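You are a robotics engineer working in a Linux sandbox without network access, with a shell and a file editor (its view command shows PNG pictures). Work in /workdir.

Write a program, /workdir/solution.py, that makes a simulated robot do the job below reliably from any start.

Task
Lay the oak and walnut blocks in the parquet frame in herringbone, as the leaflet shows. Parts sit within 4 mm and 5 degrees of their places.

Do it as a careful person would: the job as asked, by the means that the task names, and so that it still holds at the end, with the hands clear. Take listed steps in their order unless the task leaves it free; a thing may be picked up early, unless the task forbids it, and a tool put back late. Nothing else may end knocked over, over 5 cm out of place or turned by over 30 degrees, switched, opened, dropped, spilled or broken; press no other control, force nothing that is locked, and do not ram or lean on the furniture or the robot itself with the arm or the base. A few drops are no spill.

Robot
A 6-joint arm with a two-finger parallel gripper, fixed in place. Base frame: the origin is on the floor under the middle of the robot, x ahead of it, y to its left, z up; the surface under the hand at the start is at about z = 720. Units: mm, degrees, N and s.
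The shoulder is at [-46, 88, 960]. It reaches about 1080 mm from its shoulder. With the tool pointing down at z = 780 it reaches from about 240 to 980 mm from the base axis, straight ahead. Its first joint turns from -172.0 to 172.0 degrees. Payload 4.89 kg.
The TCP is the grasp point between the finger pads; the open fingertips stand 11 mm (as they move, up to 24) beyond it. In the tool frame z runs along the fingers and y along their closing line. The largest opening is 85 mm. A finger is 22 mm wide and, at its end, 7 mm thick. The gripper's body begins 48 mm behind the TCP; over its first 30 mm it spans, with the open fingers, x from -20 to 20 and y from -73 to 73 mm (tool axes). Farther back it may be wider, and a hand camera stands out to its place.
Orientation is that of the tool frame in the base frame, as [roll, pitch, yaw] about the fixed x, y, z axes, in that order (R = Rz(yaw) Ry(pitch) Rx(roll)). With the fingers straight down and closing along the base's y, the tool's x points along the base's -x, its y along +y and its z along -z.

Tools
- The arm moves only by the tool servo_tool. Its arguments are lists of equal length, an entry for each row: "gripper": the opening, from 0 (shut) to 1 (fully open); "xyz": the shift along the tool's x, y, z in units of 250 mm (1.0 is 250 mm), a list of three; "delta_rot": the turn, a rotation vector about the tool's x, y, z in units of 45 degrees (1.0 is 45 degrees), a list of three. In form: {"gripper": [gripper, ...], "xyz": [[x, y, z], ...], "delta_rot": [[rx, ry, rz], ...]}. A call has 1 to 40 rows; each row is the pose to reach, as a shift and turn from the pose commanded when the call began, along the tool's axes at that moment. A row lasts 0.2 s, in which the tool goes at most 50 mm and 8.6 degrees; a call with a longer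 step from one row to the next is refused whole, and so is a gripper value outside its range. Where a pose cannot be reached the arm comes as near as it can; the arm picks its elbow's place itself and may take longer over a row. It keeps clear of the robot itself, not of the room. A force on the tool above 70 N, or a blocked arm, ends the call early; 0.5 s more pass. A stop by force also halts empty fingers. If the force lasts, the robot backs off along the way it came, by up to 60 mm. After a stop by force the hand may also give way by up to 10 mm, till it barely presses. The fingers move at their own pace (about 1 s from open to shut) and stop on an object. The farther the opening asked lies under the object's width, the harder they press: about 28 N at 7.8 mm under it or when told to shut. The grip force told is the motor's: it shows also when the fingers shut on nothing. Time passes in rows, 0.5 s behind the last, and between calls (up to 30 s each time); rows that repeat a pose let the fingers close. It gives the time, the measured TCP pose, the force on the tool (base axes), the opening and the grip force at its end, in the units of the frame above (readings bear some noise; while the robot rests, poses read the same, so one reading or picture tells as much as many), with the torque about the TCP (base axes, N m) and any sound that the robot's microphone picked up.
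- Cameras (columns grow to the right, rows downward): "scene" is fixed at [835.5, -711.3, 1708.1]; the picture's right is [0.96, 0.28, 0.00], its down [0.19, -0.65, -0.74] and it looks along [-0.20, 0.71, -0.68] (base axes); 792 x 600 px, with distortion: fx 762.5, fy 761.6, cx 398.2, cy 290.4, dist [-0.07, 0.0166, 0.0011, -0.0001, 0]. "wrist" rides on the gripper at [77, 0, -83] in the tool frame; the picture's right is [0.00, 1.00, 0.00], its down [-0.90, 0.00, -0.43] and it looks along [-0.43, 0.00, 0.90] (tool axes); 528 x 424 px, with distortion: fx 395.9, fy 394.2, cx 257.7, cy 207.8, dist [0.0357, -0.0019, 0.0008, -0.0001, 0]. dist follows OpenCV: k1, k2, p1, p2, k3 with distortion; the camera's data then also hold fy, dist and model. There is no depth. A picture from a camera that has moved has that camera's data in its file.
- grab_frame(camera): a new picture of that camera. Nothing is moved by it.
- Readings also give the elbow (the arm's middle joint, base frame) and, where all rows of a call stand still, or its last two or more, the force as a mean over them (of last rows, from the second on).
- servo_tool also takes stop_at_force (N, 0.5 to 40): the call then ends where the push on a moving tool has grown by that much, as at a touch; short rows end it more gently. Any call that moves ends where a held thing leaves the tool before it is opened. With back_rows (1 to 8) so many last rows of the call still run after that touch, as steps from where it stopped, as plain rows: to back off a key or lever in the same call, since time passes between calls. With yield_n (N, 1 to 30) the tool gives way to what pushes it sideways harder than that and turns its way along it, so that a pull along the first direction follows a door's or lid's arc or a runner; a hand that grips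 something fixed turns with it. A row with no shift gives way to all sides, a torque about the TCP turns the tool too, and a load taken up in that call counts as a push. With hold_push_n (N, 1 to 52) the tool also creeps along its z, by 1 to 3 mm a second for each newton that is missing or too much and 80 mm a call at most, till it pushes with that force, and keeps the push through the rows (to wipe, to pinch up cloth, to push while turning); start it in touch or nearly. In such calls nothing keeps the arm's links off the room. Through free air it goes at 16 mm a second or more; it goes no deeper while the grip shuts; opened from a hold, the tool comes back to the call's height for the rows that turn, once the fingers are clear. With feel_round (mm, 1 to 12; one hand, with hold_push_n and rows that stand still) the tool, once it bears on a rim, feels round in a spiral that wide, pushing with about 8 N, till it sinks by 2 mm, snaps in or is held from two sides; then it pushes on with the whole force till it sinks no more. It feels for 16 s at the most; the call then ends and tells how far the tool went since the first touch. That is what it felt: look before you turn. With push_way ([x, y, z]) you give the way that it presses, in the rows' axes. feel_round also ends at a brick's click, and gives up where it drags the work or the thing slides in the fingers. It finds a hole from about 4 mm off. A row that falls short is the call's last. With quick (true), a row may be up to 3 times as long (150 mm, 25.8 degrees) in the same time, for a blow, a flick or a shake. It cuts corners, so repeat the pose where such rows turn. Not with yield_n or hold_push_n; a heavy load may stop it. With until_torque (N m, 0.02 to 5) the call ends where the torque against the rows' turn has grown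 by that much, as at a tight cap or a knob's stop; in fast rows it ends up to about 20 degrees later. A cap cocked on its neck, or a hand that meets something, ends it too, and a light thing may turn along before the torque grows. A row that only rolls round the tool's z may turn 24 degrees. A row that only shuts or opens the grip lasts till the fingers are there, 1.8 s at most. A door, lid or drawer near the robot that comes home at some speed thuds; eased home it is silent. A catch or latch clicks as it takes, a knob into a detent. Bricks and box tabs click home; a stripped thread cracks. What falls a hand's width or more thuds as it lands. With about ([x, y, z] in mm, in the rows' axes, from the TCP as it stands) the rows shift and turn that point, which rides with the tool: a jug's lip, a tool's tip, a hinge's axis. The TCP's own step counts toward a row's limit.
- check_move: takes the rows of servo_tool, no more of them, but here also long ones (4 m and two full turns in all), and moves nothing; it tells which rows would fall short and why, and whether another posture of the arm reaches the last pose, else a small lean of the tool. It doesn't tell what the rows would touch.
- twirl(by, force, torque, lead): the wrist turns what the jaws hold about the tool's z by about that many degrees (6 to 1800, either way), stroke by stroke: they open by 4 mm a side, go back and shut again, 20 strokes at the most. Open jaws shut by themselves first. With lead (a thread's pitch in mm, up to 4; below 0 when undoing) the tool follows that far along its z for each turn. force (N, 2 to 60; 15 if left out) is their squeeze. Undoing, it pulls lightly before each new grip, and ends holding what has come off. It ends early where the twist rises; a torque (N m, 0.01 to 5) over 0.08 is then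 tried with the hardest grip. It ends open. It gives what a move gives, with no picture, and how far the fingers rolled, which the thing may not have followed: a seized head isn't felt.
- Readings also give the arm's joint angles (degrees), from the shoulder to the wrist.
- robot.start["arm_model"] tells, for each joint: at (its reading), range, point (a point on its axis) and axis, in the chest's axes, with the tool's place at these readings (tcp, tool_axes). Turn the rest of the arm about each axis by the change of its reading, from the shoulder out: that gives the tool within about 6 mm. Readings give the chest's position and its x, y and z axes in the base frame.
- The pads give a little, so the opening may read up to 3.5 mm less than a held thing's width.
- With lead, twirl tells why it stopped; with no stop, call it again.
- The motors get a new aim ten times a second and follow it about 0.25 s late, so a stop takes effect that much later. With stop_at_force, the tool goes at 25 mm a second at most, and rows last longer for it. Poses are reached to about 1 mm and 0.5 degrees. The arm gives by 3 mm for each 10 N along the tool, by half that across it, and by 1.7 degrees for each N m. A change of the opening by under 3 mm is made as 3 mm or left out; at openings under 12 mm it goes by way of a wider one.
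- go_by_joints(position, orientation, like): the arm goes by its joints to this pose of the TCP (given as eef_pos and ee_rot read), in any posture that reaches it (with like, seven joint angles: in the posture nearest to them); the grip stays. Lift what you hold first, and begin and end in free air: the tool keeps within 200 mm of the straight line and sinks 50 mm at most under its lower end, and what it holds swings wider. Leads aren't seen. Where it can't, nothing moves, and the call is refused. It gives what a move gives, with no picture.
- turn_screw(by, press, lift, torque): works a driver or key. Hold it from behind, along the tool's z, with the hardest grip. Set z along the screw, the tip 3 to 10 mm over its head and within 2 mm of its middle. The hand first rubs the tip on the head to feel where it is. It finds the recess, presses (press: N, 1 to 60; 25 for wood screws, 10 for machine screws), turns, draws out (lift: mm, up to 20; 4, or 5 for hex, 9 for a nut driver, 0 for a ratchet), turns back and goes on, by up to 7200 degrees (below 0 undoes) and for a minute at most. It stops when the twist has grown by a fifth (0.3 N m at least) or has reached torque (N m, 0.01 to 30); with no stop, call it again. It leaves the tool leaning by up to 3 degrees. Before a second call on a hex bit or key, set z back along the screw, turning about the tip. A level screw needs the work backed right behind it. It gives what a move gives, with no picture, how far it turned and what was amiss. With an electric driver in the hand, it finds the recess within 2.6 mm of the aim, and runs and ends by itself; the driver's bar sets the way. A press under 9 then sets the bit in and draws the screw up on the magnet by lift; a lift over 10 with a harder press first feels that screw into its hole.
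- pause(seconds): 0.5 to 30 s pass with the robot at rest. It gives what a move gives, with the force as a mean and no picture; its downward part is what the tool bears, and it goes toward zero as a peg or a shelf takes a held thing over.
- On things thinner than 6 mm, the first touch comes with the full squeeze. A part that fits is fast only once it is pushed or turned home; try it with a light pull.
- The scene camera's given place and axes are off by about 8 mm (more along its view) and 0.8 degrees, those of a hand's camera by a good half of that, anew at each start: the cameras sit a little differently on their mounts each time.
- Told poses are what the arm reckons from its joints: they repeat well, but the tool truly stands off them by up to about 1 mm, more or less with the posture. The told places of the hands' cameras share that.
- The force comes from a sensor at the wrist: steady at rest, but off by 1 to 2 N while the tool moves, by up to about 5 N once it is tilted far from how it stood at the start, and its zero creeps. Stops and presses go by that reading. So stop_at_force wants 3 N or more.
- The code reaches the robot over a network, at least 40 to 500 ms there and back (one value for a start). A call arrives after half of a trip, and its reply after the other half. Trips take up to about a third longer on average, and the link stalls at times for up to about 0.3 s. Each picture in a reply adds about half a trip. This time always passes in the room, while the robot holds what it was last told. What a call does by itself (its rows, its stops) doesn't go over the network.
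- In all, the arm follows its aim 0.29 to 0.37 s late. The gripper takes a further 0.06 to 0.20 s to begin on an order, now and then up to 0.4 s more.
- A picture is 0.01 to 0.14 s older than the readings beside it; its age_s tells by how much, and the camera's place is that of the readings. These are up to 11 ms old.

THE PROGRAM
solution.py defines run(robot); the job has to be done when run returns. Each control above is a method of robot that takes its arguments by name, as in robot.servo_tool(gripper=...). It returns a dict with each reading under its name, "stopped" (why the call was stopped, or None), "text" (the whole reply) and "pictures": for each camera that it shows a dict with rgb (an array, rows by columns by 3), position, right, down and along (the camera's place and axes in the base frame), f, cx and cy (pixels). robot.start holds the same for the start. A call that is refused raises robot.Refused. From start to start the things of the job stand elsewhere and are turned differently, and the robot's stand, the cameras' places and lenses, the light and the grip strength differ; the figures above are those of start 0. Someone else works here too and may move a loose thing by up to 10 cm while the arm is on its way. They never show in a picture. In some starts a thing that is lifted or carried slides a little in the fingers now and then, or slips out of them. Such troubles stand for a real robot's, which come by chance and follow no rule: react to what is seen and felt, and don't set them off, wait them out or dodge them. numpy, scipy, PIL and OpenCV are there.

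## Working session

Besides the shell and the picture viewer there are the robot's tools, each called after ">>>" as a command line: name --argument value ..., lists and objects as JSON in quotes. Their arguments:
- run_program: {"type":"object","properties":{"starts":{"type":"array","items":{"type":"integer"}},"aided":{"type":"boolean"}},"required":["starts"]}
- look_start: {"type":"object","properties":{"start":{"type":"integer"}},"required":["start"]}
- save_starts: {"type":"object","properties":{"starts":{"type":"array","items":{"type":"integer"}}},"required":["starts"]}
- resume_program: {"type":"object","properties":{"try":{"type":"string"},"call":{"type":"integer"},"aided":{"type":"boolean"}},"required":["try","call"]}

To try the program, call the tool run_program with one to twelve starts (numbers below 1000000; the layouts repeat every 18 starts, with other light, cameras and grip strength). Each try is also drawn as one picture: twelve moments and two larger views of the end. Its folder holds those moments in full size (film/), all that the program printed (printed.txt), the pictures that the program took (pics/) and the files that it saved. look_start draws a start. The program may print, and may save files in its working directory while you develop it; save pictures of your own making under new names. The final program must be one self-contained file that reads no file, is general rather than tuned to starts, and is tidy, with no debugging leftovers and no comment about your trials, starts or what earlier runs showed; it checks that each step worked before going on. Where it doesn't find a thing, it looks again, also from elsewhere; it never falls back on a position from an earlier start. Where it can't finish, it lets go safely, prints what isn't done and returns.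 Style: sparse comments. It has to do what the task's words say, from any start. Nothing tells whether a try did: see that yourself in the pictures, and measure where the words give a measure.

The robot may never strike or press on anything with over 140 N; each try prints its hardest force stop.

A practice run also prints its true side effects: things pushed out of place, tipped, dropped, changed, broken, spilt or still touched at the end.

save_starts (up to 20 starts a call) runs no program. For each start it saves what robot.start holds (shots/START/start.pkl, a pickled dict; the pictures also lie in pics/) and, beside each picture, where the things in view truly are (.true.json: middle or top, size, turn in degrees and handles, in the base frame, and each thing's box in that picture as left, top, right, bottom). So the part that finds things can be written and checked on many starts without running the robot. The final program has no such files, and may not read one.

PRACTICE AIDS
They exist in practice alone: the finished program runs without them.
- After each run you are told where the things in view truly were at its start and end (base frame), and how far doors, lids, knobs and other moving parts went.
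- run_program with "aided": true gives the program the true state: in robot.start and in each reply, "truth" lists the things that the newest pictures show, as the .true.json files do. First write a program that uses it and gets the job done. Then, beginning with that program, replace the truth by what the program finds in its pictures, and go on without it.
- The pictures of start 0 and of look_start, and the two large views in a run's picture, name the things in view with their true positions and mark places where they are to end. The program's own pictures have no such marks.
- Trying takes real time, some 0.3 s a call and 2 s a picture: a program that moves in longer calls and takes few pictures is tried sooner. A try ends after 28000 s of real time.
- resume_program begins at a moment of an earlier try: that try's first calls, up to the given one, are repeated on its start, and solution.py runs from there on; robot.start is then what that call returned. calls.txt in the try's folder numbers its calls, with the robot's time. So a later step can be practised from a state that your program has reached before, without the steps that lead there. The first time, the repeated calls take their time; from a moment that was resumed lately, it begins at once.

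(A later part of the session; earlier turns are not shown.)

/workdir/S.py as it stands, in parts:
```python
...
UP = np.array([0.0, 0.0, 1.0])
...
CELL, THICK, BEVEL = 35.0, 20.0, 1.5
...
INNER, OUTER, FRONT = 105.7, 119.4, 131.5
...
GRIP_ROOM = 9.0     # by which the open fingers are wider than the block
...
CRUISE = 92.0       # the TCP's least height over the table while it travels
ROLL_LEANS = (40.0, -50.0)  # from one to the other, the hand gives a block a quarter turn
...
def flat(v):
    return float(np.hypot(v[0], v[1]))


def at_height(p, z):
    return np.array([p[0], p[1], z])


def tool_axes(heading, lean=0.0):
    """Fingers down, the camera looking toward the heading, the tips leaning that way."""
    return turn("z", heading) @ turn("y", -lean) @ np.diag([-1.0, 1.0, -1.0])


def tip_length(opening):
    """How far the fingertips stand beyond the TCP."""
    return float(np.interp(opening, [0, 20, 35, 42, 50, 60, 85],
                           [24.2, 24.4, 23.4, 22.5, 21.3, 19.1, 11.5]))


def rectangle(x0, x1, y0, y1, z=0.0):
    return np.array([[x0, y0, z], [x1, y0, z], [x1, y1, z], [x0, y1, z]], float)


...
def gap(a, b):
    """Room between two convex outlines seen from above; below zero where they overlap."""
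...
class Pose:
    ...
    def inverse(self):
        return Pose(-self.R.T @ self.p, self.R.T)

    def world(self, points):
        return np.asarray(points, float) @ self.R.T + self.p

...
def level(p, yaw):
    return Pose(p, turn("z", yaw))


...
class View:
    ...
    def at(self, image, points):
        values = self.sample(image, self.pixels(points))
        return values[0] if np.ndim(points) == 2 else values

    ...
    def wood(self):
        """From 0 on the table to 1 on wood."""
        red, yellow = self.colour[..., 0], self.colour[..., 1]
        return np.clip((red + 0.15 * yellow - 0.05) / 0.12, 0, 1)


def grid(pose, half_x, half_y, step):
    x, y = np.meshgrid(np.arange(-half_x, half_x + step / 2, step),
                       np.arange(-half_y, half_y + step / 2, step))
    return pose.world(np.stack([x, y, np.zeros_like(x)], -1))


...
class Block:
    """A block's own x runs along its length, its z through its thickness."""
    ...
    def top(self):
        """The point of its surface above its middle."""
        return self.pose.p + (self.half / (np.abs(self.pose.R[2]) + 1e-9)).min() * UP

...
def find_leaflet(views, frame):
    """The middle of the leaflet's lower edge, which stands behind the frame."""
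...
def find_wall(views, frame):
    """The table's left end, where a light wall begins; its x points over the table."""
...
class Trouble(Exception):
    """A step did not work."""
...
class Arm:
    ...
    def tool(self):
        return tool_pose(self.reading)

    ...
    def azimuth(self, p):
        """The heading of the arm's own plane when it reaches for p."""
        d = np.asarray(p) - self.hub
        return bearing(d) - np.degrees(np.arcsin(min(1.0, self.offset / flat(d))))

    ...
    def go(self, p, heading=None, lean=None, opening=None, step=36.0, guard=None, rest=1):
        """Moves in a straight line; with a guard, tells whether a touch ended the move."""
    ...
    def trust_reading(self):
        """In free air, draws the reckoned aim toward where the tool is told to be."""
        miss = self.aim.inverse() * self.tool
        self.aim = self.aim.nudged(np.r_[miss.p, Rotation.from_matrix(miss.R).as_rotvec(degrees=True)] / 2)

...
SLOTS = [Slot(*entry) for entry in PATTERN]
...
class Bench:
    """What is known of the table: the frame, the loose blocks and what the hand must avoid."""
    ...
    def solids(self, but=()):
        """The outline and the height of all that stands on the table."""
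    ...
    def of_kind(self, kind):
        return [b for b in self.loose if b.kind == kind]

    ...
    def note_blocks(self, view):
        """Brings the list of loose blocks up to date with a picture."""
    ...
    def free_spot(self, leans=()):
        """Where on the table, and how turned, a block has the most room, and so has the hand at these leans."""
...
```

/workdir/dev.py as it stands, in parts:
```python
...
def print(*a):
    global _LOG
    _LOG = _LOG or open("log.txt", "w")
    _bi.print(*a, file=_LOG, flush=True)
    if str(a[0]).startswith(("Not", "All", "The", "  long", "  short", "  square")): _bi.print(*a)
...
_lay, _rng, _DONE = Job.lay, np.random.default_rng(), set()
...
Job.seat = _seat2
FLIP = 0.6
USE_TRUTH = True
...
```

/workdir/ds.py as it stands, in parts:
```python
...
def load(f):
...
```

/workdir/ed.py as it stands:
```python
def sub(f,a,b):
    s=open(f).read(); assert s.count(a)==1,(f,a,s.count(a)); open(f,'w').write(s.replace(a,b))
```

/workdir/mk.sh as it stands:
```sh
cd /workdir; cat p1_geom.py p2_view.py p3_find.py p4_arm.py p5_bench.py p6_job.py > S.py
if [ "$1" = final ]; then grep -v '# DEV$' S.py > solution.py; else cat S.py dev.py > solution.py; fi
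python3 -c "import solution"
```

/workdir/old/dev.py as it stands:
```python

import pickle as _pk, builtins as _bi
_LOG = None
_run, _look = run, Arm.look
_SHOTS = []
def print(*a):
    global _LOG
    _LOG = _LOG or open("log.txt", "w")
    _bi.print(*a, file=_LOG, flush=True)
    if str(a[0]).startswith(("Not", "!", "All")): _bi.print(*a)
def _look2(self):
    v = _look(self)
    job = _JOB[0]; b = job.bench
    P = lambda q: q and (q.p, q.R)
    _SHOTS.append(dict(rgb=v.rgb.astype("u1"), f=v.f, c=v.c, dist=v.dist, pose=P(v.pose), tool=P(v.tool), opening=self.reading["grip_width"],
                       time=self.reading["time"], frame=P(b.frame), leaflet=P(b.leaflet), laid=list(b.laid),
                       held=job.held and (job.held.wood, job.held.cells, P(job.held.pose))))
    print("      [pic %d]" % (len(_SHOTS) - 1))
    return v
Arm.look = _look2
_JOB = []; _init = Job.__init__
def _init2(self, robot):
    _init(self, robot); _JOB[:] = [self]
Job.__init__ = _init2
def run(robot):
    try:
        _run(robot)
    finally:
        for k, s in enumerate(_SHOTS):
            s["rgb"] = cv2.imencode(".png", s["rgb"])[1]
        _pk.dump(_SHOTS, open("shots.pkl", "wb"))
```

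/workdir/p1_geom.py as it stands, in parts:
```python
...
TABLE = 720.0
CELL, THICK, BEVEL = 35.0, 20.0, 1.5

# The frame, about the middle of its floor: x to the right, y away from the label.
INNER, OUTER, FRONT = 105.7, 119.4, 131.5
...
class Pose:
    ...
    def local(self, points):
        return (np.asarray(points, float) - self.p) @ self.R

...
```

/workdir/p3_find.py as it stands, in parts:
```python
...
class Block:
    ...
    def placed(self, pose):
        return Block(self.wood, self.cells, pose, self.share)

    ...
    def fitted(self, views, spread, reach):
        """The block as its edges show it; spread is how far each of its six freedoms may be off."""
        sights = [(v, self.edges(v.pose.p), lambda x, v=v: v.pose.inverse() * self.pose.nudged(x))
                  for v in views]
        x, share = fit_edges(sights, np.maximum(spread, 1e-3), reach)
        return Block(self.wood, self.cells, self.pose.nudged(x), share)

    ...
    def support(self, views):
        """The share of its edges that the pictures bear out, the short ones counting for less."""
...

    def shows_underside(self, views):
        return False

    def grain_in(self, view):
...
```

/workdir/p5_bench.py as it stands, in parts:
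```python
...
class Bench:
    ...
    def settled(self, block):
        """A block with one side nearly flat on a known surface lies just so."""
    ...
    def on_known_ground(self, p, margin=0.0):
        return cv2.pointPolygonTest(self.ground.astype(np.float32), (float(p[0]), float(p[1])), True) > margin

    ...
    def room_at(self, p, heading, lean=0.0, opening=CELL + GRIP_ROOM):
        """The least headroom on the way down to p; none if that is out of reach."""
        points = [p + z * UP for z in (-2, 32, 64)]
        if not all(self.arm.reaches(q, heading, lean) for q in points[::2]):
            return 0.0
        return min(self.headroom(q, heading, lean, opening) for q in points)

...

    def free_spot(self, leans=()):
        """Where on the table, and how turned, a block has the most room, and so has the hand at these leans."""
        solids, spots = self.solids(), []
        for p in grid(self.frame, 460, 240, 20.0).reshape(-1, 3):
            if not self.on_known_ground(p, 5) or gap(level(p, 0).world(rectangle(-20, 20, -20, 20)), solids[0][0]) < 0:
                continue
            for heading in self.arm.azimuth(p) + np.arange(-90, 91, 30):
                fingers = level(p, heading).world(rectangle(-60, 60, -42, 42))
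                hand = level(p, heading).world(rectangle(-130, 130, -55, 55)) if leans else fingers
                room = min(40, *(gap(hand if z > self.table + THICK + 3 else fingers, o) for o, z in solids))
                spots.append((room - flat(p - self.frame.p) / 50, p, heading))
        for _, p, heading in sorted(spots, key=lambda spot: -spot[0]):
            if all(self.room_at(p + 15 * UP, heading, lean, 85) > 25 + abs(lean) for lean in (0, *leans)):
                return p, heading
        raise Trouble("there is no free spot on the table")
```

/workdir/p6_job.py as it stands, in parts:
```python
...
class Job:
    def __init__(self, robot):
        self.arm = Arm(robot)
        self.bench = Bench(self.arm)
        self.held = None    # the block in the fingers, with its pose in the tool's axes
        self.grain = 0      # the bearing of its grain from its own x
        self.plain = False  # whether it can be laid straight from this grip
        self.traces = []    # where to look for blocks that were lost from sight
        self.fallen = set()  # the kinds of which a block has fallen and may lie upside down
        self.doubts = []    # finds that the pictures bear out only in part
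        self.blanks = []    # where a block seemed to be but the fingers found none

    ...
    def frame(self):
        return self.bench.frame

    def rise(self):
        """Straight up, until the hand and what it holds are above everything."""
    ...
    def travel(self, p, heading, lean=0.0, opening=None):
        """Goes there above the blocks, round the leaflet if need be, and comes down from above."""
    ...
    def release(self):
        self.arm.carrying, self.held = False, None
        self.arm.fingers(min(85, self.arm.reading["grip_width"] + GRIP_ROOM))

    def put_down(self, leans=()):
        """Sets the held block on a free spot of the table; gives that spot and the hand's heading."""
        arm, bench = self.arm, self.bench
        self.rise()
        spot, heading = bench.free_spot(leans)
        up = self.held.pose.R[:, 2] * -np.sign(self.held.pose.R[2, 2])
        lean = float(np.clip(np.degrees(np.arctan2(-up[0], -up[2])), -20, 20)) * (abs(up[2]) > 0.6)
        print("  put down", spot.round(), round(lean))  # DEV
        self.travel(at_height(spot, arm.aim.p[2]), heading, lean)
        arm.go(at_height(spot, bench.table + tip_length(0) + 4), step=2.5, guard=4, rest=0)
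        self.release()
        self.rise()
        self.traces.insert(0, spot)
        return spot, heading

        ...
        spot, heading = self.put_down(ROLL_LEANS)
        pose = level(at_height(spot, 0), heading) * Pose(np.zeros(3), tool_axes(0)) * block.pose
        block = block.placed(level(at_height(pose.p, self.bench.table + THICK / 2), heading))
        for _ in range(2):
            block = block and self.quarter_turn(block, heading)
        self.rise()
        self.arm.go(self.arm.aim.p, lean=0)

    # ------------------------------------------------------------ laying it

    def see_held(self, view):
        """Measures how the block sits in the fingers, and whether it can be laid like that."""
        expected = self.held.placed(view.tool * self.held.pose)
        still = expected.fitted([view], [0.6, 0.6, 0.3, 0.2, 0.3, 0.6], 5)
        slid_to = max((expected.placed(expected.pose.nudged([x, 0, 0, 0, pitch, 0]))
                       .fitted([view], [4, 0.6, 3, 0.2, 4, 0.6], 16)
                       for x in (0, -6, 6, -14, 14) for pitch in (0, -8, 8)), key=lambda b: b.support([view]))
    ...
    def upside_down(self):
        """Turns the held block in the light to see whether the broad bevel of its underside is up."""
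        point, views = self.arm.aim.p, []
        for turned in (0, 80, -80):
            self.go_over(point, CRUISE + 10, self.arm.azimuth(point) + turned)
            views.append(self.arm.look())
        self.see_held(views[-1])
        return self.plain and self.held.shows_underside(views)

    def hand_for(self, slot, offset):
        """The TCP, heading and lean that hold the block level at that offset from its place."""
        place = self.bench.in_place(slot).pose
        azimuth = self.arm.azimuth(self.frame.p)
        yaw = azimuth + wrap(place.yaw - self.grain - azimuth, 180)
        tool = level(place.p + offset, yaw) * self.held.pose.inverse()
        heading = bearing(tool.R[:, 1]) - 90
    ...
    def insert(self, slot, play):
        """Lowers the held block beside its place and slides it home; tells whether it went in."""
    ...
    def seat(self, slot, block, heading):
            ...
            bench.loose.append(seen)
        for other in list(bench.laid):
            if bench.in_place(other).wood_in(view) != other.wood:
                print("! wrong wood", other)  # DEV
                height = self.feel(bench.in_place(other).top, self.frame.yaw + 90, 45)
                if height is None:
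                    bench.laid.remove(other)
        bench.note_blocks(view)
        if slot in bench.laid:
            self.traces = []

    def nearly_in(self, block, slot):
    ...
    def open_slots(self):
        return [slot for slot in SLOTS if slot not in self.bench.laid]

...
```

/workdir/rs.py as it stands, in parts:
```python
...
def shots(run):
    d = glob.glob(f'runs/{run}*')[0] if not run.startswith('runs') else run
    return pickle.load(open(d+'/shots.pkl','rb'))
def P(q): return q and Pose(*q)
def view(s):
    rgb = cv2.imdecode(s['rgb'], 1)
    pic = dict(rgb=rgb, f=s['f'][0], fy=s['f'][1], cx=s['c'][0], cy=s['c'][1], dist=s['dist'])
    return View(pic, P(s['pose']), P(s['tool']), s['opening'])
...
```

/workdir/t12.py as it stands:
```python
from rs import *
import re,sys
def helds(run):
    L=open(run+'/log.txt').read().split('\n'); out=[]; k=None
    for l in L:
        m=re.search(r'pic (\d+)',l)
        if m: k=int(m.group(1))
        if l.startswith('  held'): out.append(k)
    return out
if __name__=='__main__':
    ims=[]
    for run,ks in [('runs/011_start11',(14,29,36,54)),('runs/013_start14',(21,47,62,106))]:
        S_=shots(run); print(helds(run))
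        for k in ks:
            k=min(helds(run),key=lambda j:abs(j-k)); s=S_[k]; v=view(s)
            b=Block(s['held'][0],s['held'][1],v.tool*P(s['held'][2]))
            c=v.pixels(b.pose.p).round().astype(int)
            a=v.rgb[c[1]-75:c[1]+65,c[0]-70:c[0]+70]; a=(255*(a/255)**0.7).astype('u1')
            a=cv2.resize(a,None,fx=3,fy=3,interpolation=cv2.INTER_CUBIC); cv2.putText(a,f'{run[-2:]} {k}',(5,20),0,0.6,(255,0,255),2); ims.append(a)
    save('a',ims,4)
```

>>> run_program --starts '[7,3]' --aided true

```text
start 7: the program ran to its end; ended at 2321 s after 1225 calls; force stops 0; side effects: none; picture: runs/016_start7/film.png
truly, at the start (base frame, mm): short oak block middle [244.0, 628.0, 730.0], turned 27.0 degrees; square oak block middle [635.0, 596.0, 730.0], turned -87.0 degrees; long walnut block middle [591.0, 166.0, 730.0], turned 140.0 degrees; long walnut block middle [670.0, 266.0, 730.0], turned -46.0 degrees; long walnut block middle [795.0, 433.0, 730.0], turned 113.0 degrees; short walnut block middle [739.0, 101.0, 730.0], turned -167.0 degrees; square walnut block middle [938.0, 395.0, 730.0], turned -160.0 degrees; square oak block middle [169.0, 692.0, 730.0], turned -33.0 degrees; short oak block middle [529.0, 868.0, 730.0], turned 169.0 degrees; long oak block middle [271.0, 772.0, 730.0], turned -167.0 degrees; long oak block middle [345.0, 541.0, 730.0], turned 32.0 degrees; long oak block middle [381.0, 650.0, 730.0], turned -52.0 degrees; long oak block middle [433.0, 698.0, 730.0], turned -38.0 degrees; square walnut block middle [579.0, 265.0, 730.0], turned -26.0 degrees; short walnut block middle [802.0, 218.0, 730.0], turned -7.0 degrees; long walnut block middle [755.0, 348.0, 730.0], turned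 -23.0 degrees
truly, at the end (base frame, mm): short oak block middle [541.0, 572.0, 750.0], turned -45.0 degrees; square oak block middle [504.0, 559.0, 750.0], turned -45.0 degrees; long walnut block middle [455.0, 510.0, 750.0], turned -135.0 degrees; long walnut block middle [504.0, 510.0, 750.0], turned 45.0 degrees; long walnut block middle [553.0, 510.0, 750.0], turned -135.0 degrees; short walnut block middle [517.0, 374.0, 750.0], turned -135.0 degrees; square walnut block middle [479.0, 386.0, 750.0], turned -135.0 degrees; square oak block middle [653.0, 460.0, 750.0], turned -45.0 degrees; short oak block middle [615.0, 449.0, 750.0], turned 135.0 degrees; long oak block middle [430.0, 436.0, 750.0], turned 135.0 degrees; long oak block middle [579.0, 436.0, 750.0], turned -45.0 degrees; long oak block middle [529.0, 436.0, 750.0], turned 135.0 degrees; long oak block middle [479.0, 436.0, 750.0], turned 135.0 degrees; square walnut block middle [627.0, 486.0, 750.0], turned 45.0 degrees; short walnut block middle [590.0, 498.0, 750.0], turned -135.0 degrees; long walnut block middle [553.0, 362.0, 750.0], turned 45.0 degrees
All 16 blocks are laid.
time 2320.6 creep [-0.9  0.3] 0.11
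worst xy, z, yaw, tilt [1.2 0.  0.1 0. ]

start 3: the program ran to its end; ended at 2356 s after 1158 calls; force stops 0; side effects: none; picture: runs/016_start3/film.png
truly, at the start (base frame, mm): short oak block middle [244.0, 563.0, 730.0], turned 34.0 degrees; square oak block middle [215.0, 686.0, 730.0], turned -39.0 degrees; long walnut block middle [594.0, 155.0, 730.0], turned -56.0 degrees; long walnut block middle [921.0, 245.0, 730.0], turned 156.0 degrees; long walnut block middle [686.0, 228.0, 730.0], turned -40.0 degrees; short walnut block middle [669.0, 23.0, 730.0], turned 62.0 degrees; square walnut block middle [834.0, 391.0, 730.0], turned -85.0 degrees; square oak block middle [293.0, 669.0, 730.0], turned -145.0 degrees; short oak block middle [185.0, 609.0, 730.0], turned -141.0 degrees; long oak block middle [276.0, 420.0, 730.0], turned -38.0 degrees; long oak block middle [361.0, 503.0, 730.0], turned -74.0 degrees; long oak block middle [411.0, 685.0, 730.0], turned -67.0 degrees; long oak block middle [396.0, 578.0, 730.0], turned -47.0 degrees; square walnut block middle [782.0, 46.0, 730.0], turned 87.0 degrees; short walnut block middle [835.0, 157.0, 730.0], turned 41.0 degrees; long walnut block middle [766.0, 297.0, 730.0], turned -152.0 degrees
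truly, at the end (base frame, mm): short oak block middle [506.0, 465.0, 750.0], turned -45.0 degrees; square oak block middle [617.0, 354.0, 750.0], turned -45.0 degrees; long walnut block middle [469.0, 404.0, 750.0], turned 45.0 degrees; long walnut block middle [518.0, 256.0, 750.0], turned -135.0 degrees; long walnut block middle [518.0, 403.0, 750.0], turned 45.0 degrees; short walnut block middle [555.0, 391.0, 750.0], turned 45.0 degrees; square walnut block middle [592.0, 379.0, 750.0], turned -135.0 degrees; square oak block middle [469.0, 453.0, 750.0], turned 135.0 degrees; short oak block middle [580.0, 342.0, 750.0], turned 135.0 degrees; long oak block middle [493.0, 330.0, 750.0], turned -45.0 degrees; long oak block middle [543.0, 330.0, 750.0], turned 135.0 degrees; long oak block middle [394.0, 328.0, 750.0], turned 135.0 degrees; long oak block middle [444.0, 329.0, 750.0], turned 135.0 degrees; square walnut block middle [444.0, 280.0, 750.0], turned 45.0 degrees; short walnut block middle [481.0, 268.0, 750.0], turned 45.0 degrees; long walnut block middle [420.0, 404.0, 750.0], turned -135.0 degrees
All 16 blocks are laid.
time 2355.4 creep [0.  0.4] 0.04
worst xy, z, yaw, tilt [1.6 0.  0.1 0. ]
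```

```bash
cd /workdir; for r in 016_start7 016_start3; do grep -E "quarter|   set|^!|underside" runs/$r/log.txt | sed 's/ \+/ /g' | tr '\n' '|' | sed 's/quarter/q/g; s/underside False/U/g; s/False/F/g; s/True/T/g' | cut -c1-4500; echo; done
cat > t13.py <<'E'
from rs import *
import sys
def data(pat):
    out=[]
    for f in sorted(glob.glob(pat+'/insp.pkl')):
        run=f[:-9]; S_=shots(run)
        for r in pickle.load(open(f,'rb')):
            if r['tilt'] is None: continue
            out.append((run[5:],r['n'],Block(*r['kind'],Pose(*r['pose'])),[view(s) for s in S_[r['n']-r['count']:r['n']]],r['tilt']>90))
    return out
def profiles(b,views):
    x=np.arange(-18,8,0.125); y=np.linspace(-11,11,23)
    pts=np.stack(np.broadcast_arrays(x[None]-b.half[0],y[:,None],10.0),-1)
    out=[]
    for v in views:
        L=np.log(v.at(v.rgb,(v.tool*b.pose).world(pts))+20)
        out.append(L.mean(0))
    return x,np.array(out)
if __name__=='__main__':
    D=data(sys.argv[1]); print(len(D))
    import matplotlib
E
python3 -c "import matplotlib; print(matplotlib.__version__)"
```

```text
 U 0| U 0|! dropped long walnut block [672. 268. 822.]| U 0| U 0| q F 34.8 [2.91 0.11 4.51]| set T 0.2 90 [-2.7 -0.7 -2.2]| q F 34.8 [ 3.06 -0.03 4.28]| set T 0.2 1 [-2.3 -0.8 -1.2]| U 0| U 0| q F 34.8 [ 3.21 -0.42 4.45]| set T -0.0 90 [-2.6 -1. -2.1]| q F 34.8 [ 2.87 -0.37 3.96]| set T 0.5 0 [-2.8 -1.4 -1.3]| U 180| q F 34.8 [ 3. -0.3 3.63]| set T -0.2 90 [-1.9 -1.5 -1.5]| q F 34.8 [ 2.92 -0.37 4. ]| set T 0.3 1 [-2.1 -0.7 -1.5]| U 0| U 0| q F 34.8 [ 0.86 -1.42 2.57]| set T -0.7 90 [-0.1 0.2 0.1]| q F 34.8 [ 1.25 -1.58 2.47]| set T 0.1 1 [-0.5 0.2 0.5]|! dropped short walnut block [731. 262. 818.]| U 0| U 0| q F 34.8 [ 2.65 -0.36 4.12]| set T -0.1 90 [-1.7 -0.3 -1.2]| q F 34.8 [ 2.35 -0.3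 3.99]| set T 0.6 1 [-1.8 -0.5 -1.2]| U 180| q F 34.8 [ 2.35 -0.61 4.08]| set T 0.8 90 [-2.1 -0.6 -1. ]| q F 34.8 [ 2.22 -0.32 3.67]| set T -0.0 0 [-2.1 -0.7 -1.1]| U 0| U 0| q F 34.8 [ 2.21 -0.71 3.46]| set T -0.5 90 [-1.9 -0.7 -1.6]| q F 34.8 [ 2.06 -0.97 3.38]| set T 0.6 0 [-2.5 -0.4 -1. ]| U 180| q F 34.8 [ 2.24 -0.64 3.5 ]| set T 0.6 90 [-1.6 -0.4 -1.3]| q F 34.8 [ 2.28 -0.74 3.81]| set T 0.6 0 [-2. -0.9 -1.3]| U 0| U 0| U 0| q F 34.8 [ 2.44 -0.89 3.92]| set T -1.1 90 [-2.4 -0.7 -1.4]| q F 34.8 [ 2.16 -0.48 4.02]| set T 0.6 0 [-2. -0.1 -1. ]| U 180| q F 34.8 [ 1.98 -0.82 3.63]| set T -1.6 90 [-2.2 -0.3 -0.8]| q F 34.8 [ 2.47 -0.85 3.93]| set T 0.8 1 [-2. -0.4 -1.6]| U 0| U 0| U 0| U 0| U 0| U 0| q F 34.8 [ 2.22 -0.59 4.12]| set T 0.1 90 [-2.5 -0.2 -1.1]| q F 34.8 [ 2.03 -0.63 3.7 ]| set T 0.7 0 [-1.6 -0.5 -1.6]| U 180| q F 34.8 [ 2.15 -0.33 3.79]| set T 0.3 90 [-2.5 -0.6 -1.4]| q F 34.8 [ 1.69 -0.65 3.65]| set T 0.6 0 [-2.7 -0.4 -1.6]|! dropped short walnut block [686. 305. 822.]| U 0| U 180| q F 34.8 [ 2.05 -0.55 3.89]| set T -0.3 90 [-2.8 -0.1 -0.9]| q F 34.8 [ 1.86 -0.78 4.5 ]| set T 0.8 0 [-2.1 -0.4 -1.3]| U 0|

 U 0| U 0| U 0| U 0| q F 34.7 [-3.1 -1.56 2.4 ]| set T 0.0 90 [1.9 1.6 0.3]| q F 34.7 [-3.03 -1.97 2.48]| set T 0.6 1 [2. 1.6 1.3]| U 179| q F 34.7 [-3.45 -1.93 2.31]| set T 0.5 90 [1.3 1.6 1.6]| q F 34.7 [-3.45 -1.46 2.17]| set T 0.8 0 [1.3 1.6 1.1]| U 0| U 0| U 0| U 1| U 0| q F 34.7 [-3.76 -0.98 2.55]| set T -0.8 90 [1. 1.8 1.4]| q F 34.7 [-3.2 -1.01 2.24]| set T 0.4 0 [1.1 1.7 1.3]| U 180| q F 34.7 [-3.79 -1.34 2.37]| set T 1.0 90 [1.1 2. 0.7]| q F 34.7 [-3.94 -1.02 2.31]| set T 0.7 1 [0.6 2.3 1.5]| U 0| U 1| U 0| U 0| q F 34.7 [-3.77 -0.24 3.52]| set T -0.4 90 [1. 0.6 0.3]| q F 34.7 [-3.7 0.01 3.44]| set T 0.7 0 [1.1 0.6 0.2]| U 180| q F 34.7 [-4.06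 -0.44 3.48]| set T 0.2 90 [0.6 0.7 0.2]| q F 34.7 [-4.06 -0.12 2.99]| set T 1.1 0 [ 0.6 0.9 -0.1]| U 0| U 0| q F 34.7 [-3.92 -0.18 3.29]| set T -0.3 90 [0.9 0.3 0.2]| q F 34.7 [-4.09 -0.13 3.72]| set T 0.8 0 [0.9 0.3 0.2]| U 180| q F 34.7 [-3.89 -0.22 3.32]| set T 0.0 90 [0.9 0.8 0.1]| q F 34.7 [-3.91 -0.26 2.96]| set T 1.0 1 [ 1. 0.7 -0.3]| U 0| U 0| U 0| q F 34.7 [-3.33 -0.2 3.4 ]| set T 0.3 89 [ 1.2 1.3 -0.4]| q F 34.7 [-3.82 -0.58 3.33]| set T 0.5 1 [1.1 0.9 0. ]| U 180| q F 34.7 [-3.62 -0.36 3.21]| set T 1.2 90 [1.4 0.7 0.4]| q F 34.7 [-3.32 -0.48 3.17]| set T 0.7 0 [1. 0.6 0.1]| U 0| U 0| q F 34.7 [-3.83 -0.32 3.53]| set T 0.3 90 [ 1. 0.9 -0.3]| q F 34.7 [-3.81 -0.58 3.34]| set T 0.4 0 [ 1.3 0.8 -0.3]| U 180| q F 34.7 [-3.53 -0.32 3.53]| set T -0.1 90 [1.4 0.4 0.3]| q F 34.7 [-3.31 -0.18 3.52]| set T 0.5 0 [ 1.2 0.8 -0.2]| U 0| U 0| q F 34.7 [-3.33 -0.46 3.15]| set T 0.6 90 [1.2 0.9 0.2]| q F 34.7 [-3.15 -0.49 3.31]| set T 0.6 0 [ 1.6 0.8 -0.2]| U 180| q F 34.7 [-3.32 -0.42 3.16]| set T 0.4 90 [1.4 0.6 0.6]| q F 34.7 [-2.99 -0.75 2.99]| set T 0.7 0 [1.5 0.7 0.2]| U 0|
Traceback (most recent call last):
  File "<string>", line 1, in <module>
    import matplotlib; print(matplotlib.__version__)
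    ^^^^^^^^^^^^^^^^^
ModuleNotFoundError: No module named 'matplotlib'
```

```bash
cd /workdir && cat > t14.py <<'E'
from t13 import *
D=data(sys.argv[1]); print(len(D))
D.sort(key=lambda d:(d[4],d[2].cells,d[2].wood))
rows=[]
for run,n,b,views,fl in D:
    x,L=profiles(b,views)
    g=np.linalg.norm(L[:,4:]-L[:,:-4],axis=2)/np.sqrt(3)
    a=np.clip(np.sqrt(g/0.3),0,1)*255
    a=cv2.resize(a.astype('u1'),None,fx=3,fy=8,interpolation=cv2.INTER_NEAREST)
    a=np.pad(a,((0,3),(150,0))); a=np.dstack([a]*3)
    cv2.putText(a,f'{run[-2:]} {n} {b.wood[0]}{b.cells} {"F" if fl else ""}',(2,18),0,0.5,(255,0,255) if fl else (0,255,0),1)
    rows.append(a)
h=(len(rows)+1)//2
rows+= [np.zeros_like(rows[0])]*(2*h-len(rows))
cv2.imwrite('v/a.png',np.hstack([np.vstack(rows[:h]),np.vstack(rows[h:])]))
E
python3 t14.py 'runs/016*'
```

```text
59
```

View /workdir/v/a.png

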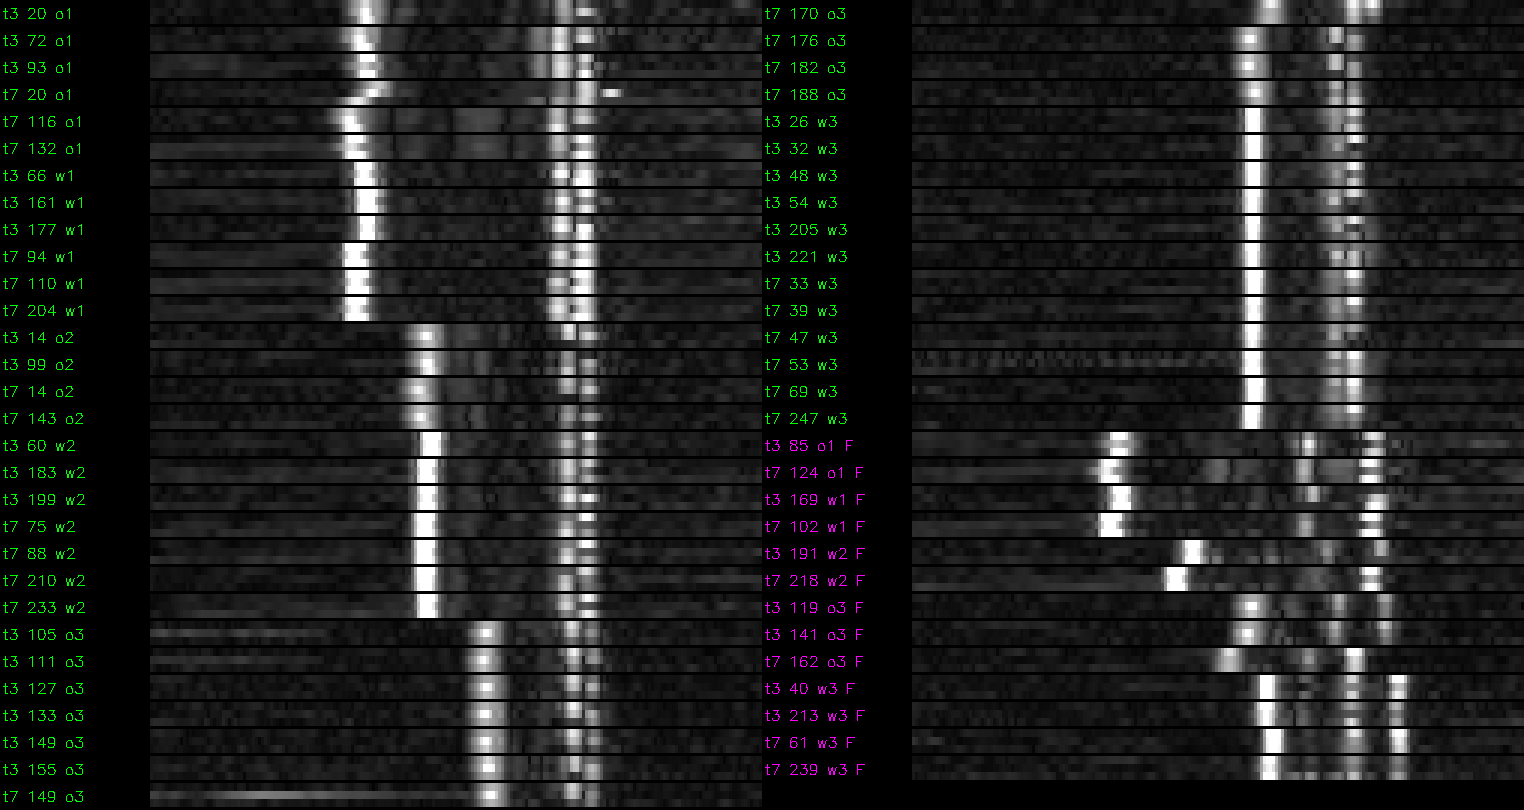

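```bash
cd /workdir && python3 - <<'E'
from ed import sub
sub('p1_geom.py','''CELL, THICK, BEVEL = 35.0, 20.0, 1.5
''','''CELL, THICK, BEVEL = 35.0, 20.0, 1.5
FACE_BEVEL, UNDER_BEVEL = (0.7, 0.7), (1.3, 2.6)    # width and height
''')
sub('p3_find.py','''    def shows_underside(self, views):
        return False
''','''    def underside_in(self, view):
        """How much better the edges of its near end fit with the broad bevel up than with the fine one."""
        eye, x = self.pose.local(view.pose.p) - self.half * [-1, 0, 1], np.arange(-16, 7, 0.1)
        points = np.stack(np.broadcast_arrays(x - self.half[0], np.linspace(-11, 11, 23)[:, None], THICK / 2), -1)
        light = np.log(view.at(view.rgb, self.pose.world(points)) + 20).mean(0)
        steps = np.linalg.norm(light[4:] - light[:-4], axis=1)
        fits = []
        for upper, lower in ((UNDER_BEVEL, FACE_BEVEL), (FACE_BEVEL, UNDER_BEVEL)):
            inset, depth = np.array([(upper[0], 0), (0, upper[1]), (0, THICK - lower[1]), (lower[0], THICK)]).T
            seen = eye[0] + (inset - eye[0]) * eye[2] / (eye[2] + depth)
            edges = np.r_[seen[:2], seen[2:].min()] + np.arange(-3, 3, 0.1)[:, None]
            fits.append(np.interp(edges, x[2:-2], steps / (steps + 0.1)).sum(1).max())
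        return fits[0] - fits[1]
''')
E
bash mk.sh; cat > t15.py <<'E'
from t13 import *
from t12 import helds
D=data(sys.argv[1])
R={True:[],False:[]}
for run,n,b,views,fl in D:
    s=[b.placed(v.tool*b.pose).underside_in(v) for v in views]
    R[fl].append((round(float(np.mean(s)),2),run[-4:],n,b.wood[0]+str(b.cells),np.round(s,2).tolist()))
for k in R:
    R[k].sort(reverse=not k); print(k,len(R[k])); [print('  ',r) for r in R[k][:7]]
E
python3 t15.py 'runs/016*'
cat > t16.py <<'E'
from rs import *
from t12 import helds
for run in sorted(glob.glob('runs/01[0-3]*')):
    S_=shots(run); out=[]
    for k in helds(run):
        s=S_[k]; v=view(s)
        b=Block(s['held'][0],s['held'][1],v.tool*P(s['held'][2]))
        b2=b.fitted([v],[0.6, 0.6, 0.3, 0.2, 0.3, 0.6],5)
        if b2.support([v])>0.7: out.append((b2.underside_in(v),k,b.wood[0]+str(b.cells)))
    out.sort(reverse=True)
    print(run,len(out),' '.join('%.2f#%d%s'%o for o in out[:6]))
E
python3 t16.py
```

```text
True 13
   (0.29, 'art7', 239, 'w3', [0.32, 0.3, 0.25])
   (0.34, 'art3', 141, 'o3', [0.59, 0.24, 0.17])
   (0.38, 'art3', 213, 'w3', [0.42, 0.26, 0.45])
   (0.39, 'art3', 40, 'w3', [0.57, 0.19, 0.39])
   (0.46, 'art3', 119, 'o3', [0.56, 0.37, 0.45])
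   (0.48, 'art3', 169, 'w1', [0.16, 0.69, 0.6])
   (0.49, 'art3', 191, 'w2', [0.66, 0.67, 0.15])
False 46
   (-0.31, 'art3', 54, 'w3', [-0.69, -0.29, 0.04])
   (-0.33, 'art7', 47, 'w3', [-0.63, -0.31, -0.04])
   (-0.42, 'art3', 32, 'w3', [-0.69, -0.13, -0.43])
   (-0.43, 'art3', 205, 'w3', [-0.73, -0.1, -0.48])
   (-0.46, 'art3', 111, 'o3', [-0.55, -0.63, -0.2])
   (-0.47, 'art3', 199, 'w2', [-0.28, -0.82, -0.31])
   (-0.47, 'art3', 105, 'o3', [-0.42, -0.61, -0.39])
runs/010_start10 16 0.58#52w3 0.41#35o1 0.15#116o3 0.12#93o3 -0.24#199w1 -0.46#102o3
runs/010_start11 4 0.17#21o1 -0.48#28w3 -0.54#13o2 -0.58#33w3
runs/010_start9 16 0.57#130w3 0.40#82o3 -0.26#23o1 -0.26#53w2 -0.28#60w1 -0.38#116w1
runs/011_start1 16 -0.24#35w1 -0.26#32w2 -0.34#50o3 -0.38#65w2 -0.38#17o2 -0.40#26w3
runs/011_start11 16 0.83#36o1 0.04#48o3 -0.05#51o3 -0.16#54w1 -0.19#45o3 -0.21#29w1
runs/011_start12 16 0.02#44o3 -0.11#50o3 -0.15#53w1 -0.19#35o1 -0.21#14o1 -0.25#30w1
runs/011_start15 22 -0.31#28w2 -0.44#11o2 -0.49#73w1 -0.50#57w1 -0.51#75w1 -0.57#65w1
runs/011_start2 17 0.16#54o3 -0.01#62w1 -0.06#26w2 -0.13#14o1 -0.22#57o3 -0.28#44o3
runs/011_start8 16 -0.08#32o1 -0.11#45o3 -0.16#42o3 -0.18#26w2 -0.18#54w1 -0.26#51o3
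runs/012_start13 21 -0.19#27o2 -0.38#19o2 -0.44#36w3 -0.57#30o1 -0.57#126w3 -0.58#125w3
runs/012_start14 45 0.69#43w3 0.05#22o1 -0.35#52w1 -0.40#63o1 -0.43#55o1 -0.56#126o3
runs/012_start15 26 -0.17#92o1 -0.17#110o1 -0.18#56o1 -0.18#62o1 -0.18#134o1 -0.23#86o1
runs/012_start16 23 -0.10#50o1 -0.14#20o1 -0.23#44w2 -0.24#47w1 -0.33#114w2 -0.50#17o2
runs/013_start13 22 -0.12#79o2 -0.20#23o2 -0.26#103w3 -0.35#11o2 -0.37#85o3 -0.44#91o3
runs/013_start14 24 0.34#80o3 0.31#62o1 -0.12#50o1 -0.21#47w1 -0.42#44w2 -0.49#83o3
runs/013_start15 23 -0.09#59o1 -0.21#48w2 -0.24#90w2 -0.28#31o1 -0.32#29o1 -0.33#37w3
runs/013_start17 21 -0.08#63o3 -0.08#43w2 -0.08#61o3 -0.14#101w1 -0.15#82o3 -0.15#32w3Traceback (most recent call last):
  File "<string>", line 1, in <module>
    import solution
  File "/workdir/solution.py", line 1751, in <module>
    _under = Block.shows_underside
             ^^^^^^^^^^^^^^^^^^^^^
AttributeError: type object 'Block' has no attribute 'shows_underside'
```

```bash
cd /workdir && python3 - <<'E'
from ed import sub
sub('p6_job.py','''        self.see_held(views[-1])
        return self.plain and self.held.shows_underside(views)
''','''        self.see_held(views[-1])
        sign = np.mean([self.held.placed(view.tool * self.held.pose).underside_in(view) for view in views])
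        print("  underside", round(sign, 2), self.undersides)  # DEV
        # In doubt it is turned over, and the two faces are compared.
        if not self.plain or len(self.undersides) > 3 or sign < max([0.1] + self.undersides[-1:]) - 0.2:
            return False
        self.undersides.append(sign)
        return True
''')
sub('p6_job.py','''        self.doubts = []    #''','''        self.undersides = []  # how clearly the bevel showed each time that the block in hand was turned over
        self.doubts = []    #''')
sub('p6_job.py','''        if slot in bench.laid:
            self.traces = []
''','''        if slot in bench.laid:
            self.traces, self.undersides = [], []
''')
s=open('dev.py').read()
s=s[:s.index('FLIP = 0.6')]+'''FLIP = 0.0
FLIP_FROM = 0
_INSP, _FL = [], set()
_under = Job.upside_down
def _under2(self):
    r = _under(self)
    truth = self.arm.robot.grab_frame(camera="wrist").get("truth")
    t = truth and min(truth, key=lambda t: np.linalg.norm(np.array(t["centre"]) - (self.arm.tool * self.held.pose).p))
    _INSP.append(dict(n=len(_SHOTS), count=3, kind=self.held.kind, pose=(self.held.pose.p, self.held.pose.R), tilt=t and t["tilt"], said=r))
    _pk.dump(_INSP, open("insp.pkl", "wb"))
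    print("  side", r, t and t["tilt"])
    if t and self.plain and r != (t["tilt"] > 90): _bi.print("WRONG side", self.held, r, len(_SHOTS))
    slot = self.open_slots()[0]
    if not r and self.plain and slot not in _FL and len(self.bench.laid) >= FLIP_FROM:
        _FL.add(slot)
        return _rng.random() < FLIP
    return r
Job.upside_down = _under2
_prep = Job.prepare
def _prep2(self):
    _prep(self)
    if FLIP: self.fallen |= {(s.wood, s.cells) for s in SLOTS}
Job.prepare = _prep2
'''
open('dev.py','w').write(s)
E
bash mk.sh; ls runs/*/shots.pkl | tr '\n' ' '
cat > t17.py <<'E'
from rs import *
import types,time,json
done=set()
for f in sorted(glob.glob('runs/*/shots.pkl'),reverse=True):
    n=int(f.split('start')[1].split('/')[0])
    if n in done: continue
    done.add(n); S_=shots(f[:-10])
    arm=Arm(types.SimpleNamespace(start=pickle.load(open(f'shots/{n}/start.pkl','rb')))); b=Bench(arm)
    b.frame=P(S_[9]['frame']); views=[view(s) for s in S_[5:10]]
    b.leaflet=find_leaflet(views,b.frame)[0]; b.wall=find_wall(views[3:],b.frame)[0]
    for v in views: b.note_blocks(v)
    out=[]; loose=list(b.loose)
    for first in b.of_kind(('oak',2))+b.of_kind(('oak',1)):
        b.loose=[x for x in loose if x is not first]
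        t=time.time(); p,h=b.free_spot(ROLL_LEANS); t=time.time()-t
        fingers = level(p, h).world(rectangle(-60, 60, -42, 42)); hand = level(p, h).world(rectangle(-130, 130, -55, 55))
        out.append((round(min(gap(hand if z > b.table + THICK + 3 else fingers, o) for o, z in b.solids())),b.frame.local(p)[:2].round().tolist()))
    print(n,len(loose),out,round(t,1),flush=True)
E
python3 t17.py
```

```text
runs/007_start0/shots.pkl runs/008_start1/shots.pkl runs/008_start2/shots.pkl runs/008_start3/shots.pkl runs/008_start4/shots.pkl runs/008_start5/shots.pkl runs/008_start6/shots.pkl runs/008_start7/shots.pkl runs/008_start8/shots.pkl runs/009_start6/shots.pkl runs/009_start7/shots.pkl runs/010_start10/shots.pkl runs/010_start11/shots.pkl runs/010_start9/shots.pkl runs/011_start1/shots.pkl runs/011_start11/shots.pkl runs/011_start12/shots.pkl runs/011_start15/shots.pkl runs/011_start2/shots.pkl runs/011_start8/shots.pkl runs/012_start13/shots.pkl runs/012_start14/shots.pkl runs/012_start15/shots.pkl runs/012_start16/shots.pkl runs/013_start13/shots.pkl runs/013_start14/shots.pkl runs/013_start15/shots.pkl runs/013_start17/shots.pkl runs/015_start0/shots.pkl runs/015_start7/shots.pkl runs/016_start3/shots.pkl runs/016_start7/shots.pkl 7 16 [(41, [-300.0, -100.0]), (-1, [-260.0, -100.0]), (-1, [-260.0, -100.0]), (-1, [-260.0, -100.0])] 2.3
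3 16 [(12, [320.0, -0.0]), (12, [-320.0, -40.0]), (12, [320.0, -0.0]), (12, [320.0, -0.0])] 2.0
0 16 [(44, [-300.0, 0.0]), (44, [-300.0, 60.0]), (42, [-360.0, 20.0]), (36, [-300.0, 0.0])] 2.1
17 16 [(16, [-360.0, -40.0]), (2, [-320.0, -40.0]), (26, [-320.0, -0.0]), (2, [-320.0, -40.0])] 1.9
15 16 [(7, [-340.0, -60.0]), (15, [-200.0, -100.0]), (9, [-280.0, 60.0]), (7, [-340.0, -60.0])] 1.9
14 16 [(14, [-340.0, -100.0]), (-3, [-320.0, -120.0]), (-3, [-320.0, -120.0]), (-3, [-320.0, -120.0])] 2.2
13 16 [(-1, [-300.0, -60.0]), (9, [-280.0, 120.0]), (-2, [-280.0, -60.0]), (0, [-300.0, 0.0])] 1.5
16 16 [(5, [-300.0, -80.0]), (5, [-300.0, -80.0]), (5, [-300.0, -80.0]), (15, [-340.0, -60.0])] 1.9
8 16 [(45, [-320.0, -20.0]), (13, [300.0, 40.0]), (13, [300.0, 40.0]), (29, [-220.0, -20.0])] 1.8
2 16 [(20, [-340.0, -40.0]), (40, [-260.0, -140.0]), (20, [-340.0, -40.0]), (20, [-340.0, -40.0])] 2.1
12 16 [(25, [-300.0, -40.0]), (9, [-240.0, -60.0]), (17, [-240.0, -40.0]), (9, [-240.0, -60.0])] 1.7
11 16 [(10, [-340.0, -100.0]), (-1, [-380.0, -20.0]), (10, [-280.0, -120.0]), (-6, [-180.0, -140.0])] 1.7
1 16 [(13, [280.0, -120.0]), (24, [-300.0, -120.0]), (13, [280.0, -120.0]), (13, [280.0, -120.0])] 2.0
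9 16 [(18, [340.0, -40.0]), (42, [-340.0, 20.0]), (30, [-320.0, -140.0]), (18, [340.0, -40.0])] 2.1
10 16 [(19, [-360.0, -60.0]), (8, [-320.0, -140.0]), (19, [-300.0, -140.0]), (8, [-320.0, -140.0])] 1.6Traceback (most recent call last):
  File "/workdir/t17.py", line 7, in <module>
    done.add(n); S_=shots(f[:-10])
                    ~~~~~^^^^^^^^^
  File "/workdir/rs.py", line 5, in shots
    return pickle.load(open(d+'/shots.pkl','rb'))
           ~~~~~~~~~~~^^^^^^^^^^^^^^^^^^^^^^^^^^^
EOFError: Ran out of input
```

```bash
cd /workdir && python3 - <<'E'
from ed import sub
s=open('p5_bench.py').read()
s=s[:s.index('    def free_spot')]+'''    def free_spot(self, block, width, leans):
        """Where on the table, and how turned, the block has the most room, and so has the hand at these leans."""
        solids, spots = self.solids(), []
        x, y = max(45, block.half[0] + 8), width / 2 + 24
        for p in grid(self.frame, 460, 240, 20.0).reshape(-1, 3):
            if not self.on_known_ground(p, 5) or np.abs(self.frame.local(p)).max() < OUTER + y:
                continue
            for heading in self.arm.azimuth(p) + np.arange(-90, 91, 30):
                fingers = level(p, heading).world(rectangle(-x, x, -y, y))
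                hand = level(p, heading).world(rectangle(-130, 130, -55, 55)) if leans else fingers
                room = min(40, *(gap(hand if z > self.table + THICK + 3 else fingers, o) for o, z in solids))
                spots.append((room - flat(p - self.frame.p) / 50, p, heading))
        for _, p, heading in sorted(spots, key=lambda spot: -spot[0]):
            if all(self.room_at(p + 15 * UP, heading, lean, 85) > 25 + abs(lean) for lean in (0, *leans)):
                return p, heading
        raise Trouble("there is no free spot on the table")
'''
open('p5_bench.py','w').write(s)
s=open('p6_job.py').read()
a,b=s.index('    def put_down('),s.index('    # ------------------------------------------------------------ laying it')
s=s[:a]+'''    def tcp_for(self, middle, heading, lean):
        """The TCP that holds the block's middle at that point."""
        return middle - tool_axes(heading, lean) @ self.held.pose.p

    def put_down(self, leans=()):
        """Sets the held block on a free spot of the table; gives that spot and the hand's heading."""
        arm, bench = self.arm, self.bench
        self.rise()
        spot, heading = bench.free_spot(self.held, arm.reading["grip_width"], leans)
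        up = self.held.pose.R[:, 2] * -np.sign(self.held.pose.R[2, 2])
        lean = float(np.clip(np.degrees(np.arctan2(-up[0], -up[2])), -20, 20)) * (abs(up[2]) > 0.6)
        print("  put down", spot.round(), round(lean))  # DEV
        self.travel(at_height(self.tcp_for(spot, heading, lean), arm.aim.p[2]), heading, lean)
        arm.go(at_height(arm.aim.p, bench.table + tip_length(0) + 4), step=2.5, guard=4, rest=0)
        self.release()
        self.rise()
        self.traces.insert(0, spot)
        return spot, heading

    def quarter_turn(self, block, heading):
        """Tips the block over toward the heading, holding it all the way; gives it as it then lies, or None."""
        arm, table, middle = self.arm, self.bench.table, block.pose.p
        first, last = ROLL_LEANS
        tips = at_height(middle, max(middle[2], block.top[2] - CELL))
        p = tips - tool_axes(heading, first)[:, 2] * (tip_length(CELL) + 2)
        arm.go(at_height(p, max(table + CRUISE, block.top[2] + 35)), heading, first, CELL + GRIP_ROOM + 4)
        arm.go(at_height(p, block.top[2] + 35))
        arm.trust_reading()
        touched = arm.go(p, step=4, guard=5)
        if not touched:
            arm.fingers(0)
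        print("  quarter", touched, arm.reading["grip_width"], arm.force)  # DEV
        if touched or abs(arm.reading["grip_width"] - CELL) > 2:
            arm.fingers(CELL + GRIP_ROOM + 4)
            return None
        self.held, arm.carrying = block.placed(arm.tool.inverse() * block.pose), True
        lifted = at_height(middle, table + block.half[0] + 35)
        arm.go(self.tcp_for(lifted, heading, first), step=15, rest=0)
        arm.go(self.tcp_for(lifted, heading, last), lean=last)
        drop = self.held.placed(arm.tool * self.held.pose).bottom - table
        arm.go(arm.aim.p - (drop - 10) * UP, step=12, rest=0)
        arm.go(arm.aim.p - 16 * UP, step=1.6, guard=3.5, rest=0)
        block = self.held.placed(arm.tool * self.held.pose)
        print("   set", bool(arm.reading["stopped"]), round(block.bottom - table, 1), round(block.tilt), arm.force)  # DEV
        self.release()
        arm.go(at_height(arm.aim.p, max(table + CRUISE, block.top[2] + 35)), step=15)
        return self.bench.settled(block)

    def turn_over(self):
        """Sets the held block down and turns it onto its other face."""
        arm, block = self.arm, self.held
        spot, heading = self.put_down(ROLL_LEANS)
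        block = block.placed(level(at_height(spot, self.bench.table + THICK / 2), heading))
        for _ in range(2):
            block = block and self.quarter_turn(block, heading)
        arm.go(at_height(arm.aim.p, self.bench.table + 170), step=20, rest=0)

'''+s[b:]
open('p6_job.py','w').write(s)
sub('t17.py','b.free_spot(ROLL_LEANS)','b.free_spot(first,35,ROLL_LEANS)')
sub('t17.py','rectangle(-60, 60, -42, 42)','rectangle(-45, 45, -42, 42)')
sub('t17.py',"'runs/*/shots.pkl'","'runs/01*/shots.pkl'")
sub('dev.py','FLIP = 0.0','FLIP = 0.4')
E
bash mk.sh; python3 t17.py
```

```text
7 16 [(46, [-300.0, -80.0]), (3, [340.0, -60.0]), (3, [340.0, -60.0]), (3, [340.0, -60.0])] 2.1
3 16 [(17, [320.0, -20.0]), (17, [-300.0, -40.0]), (17, [320.0, -20.0]), (17, [320.0, -20.0])] 1.7
0 16 [(51, [-300.0, 0.0]), (50, [-300.0, 60.0]), (49, [-320.0, -0.0]), (36, [-300.0, -20.0])] 1.8
17 16 [(29, [-360.0, -40.0]), (8, [-320.0, -40.0]), (26, [-320.0, -0.0]), (8, [-320.0, -40.0])] 1.6
15 16 [(21, [-340.0, -60.0]), (21, [-340.0, -60.0]), (21, [-340.0, -60.0]), (21, [-340.0, -60.0])] 1.6
14 16 [(29, [-340.0, -100.0]), (-3, [280.0, -80.0]), (-1, [-200.0, -160.0]), (-3, [280.0, -80.0])] 2.0
13 16 [(14, [-300.0, -60.0]), (18, [-280.0, 120.0]), (-2, [-280.0, -60.0]), (7, [-320.0, 20.0])] 1.4
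16 16 [(12, [-340.0, -60.0]), (12, [-340.0, -60.0]), (12, [-340.0, -60.0]), (29, [-340.0, -60.0])] 1.7
8 16 [(45, [-320.0, -20.0]), (25, [-200.0, -100.0]), (25, [-200.0, -100.0]), (30, [-220.0, 0.0])] 1.6
2 16 [(26, [-340.0, -20.0]), (40, [-260.0, -140.0]), (26, [-340.0, -20.0]), (26, [-340.0, -20.0])] 1.9
12 16 [(40, [-300.0, -40.0]), (15, [-260.0, -80.0]), (20, [-240.0, -20.0]), (15, [-260.0, -80.0])] 1.4
11 16 [(25, [-340.0, -100.0]), (14, [-380.0, -20.0]), (21, [-260.0, -120.0]), (-1, [-180.0, -120.0])] 1.4
1 16 [(24, [260.0, -120.0]), (36, [-320.0, -120.0]), (24, [260.0, -120.0]), (24, [260.0, -120.0])] 1.6
9 16 [(22, [360.0, -60.0]), (48, [-340.0, 0.0]), (32, [-320.0, -140.0]), (22, [360.0, -60.0])] 1.6
10 16 [(25, [-360.0, -60.0]), (18, [200.0, -120.0]), (27, [-300.0, -140.0]), (18, [200.0, -120.0])] 1.3
```

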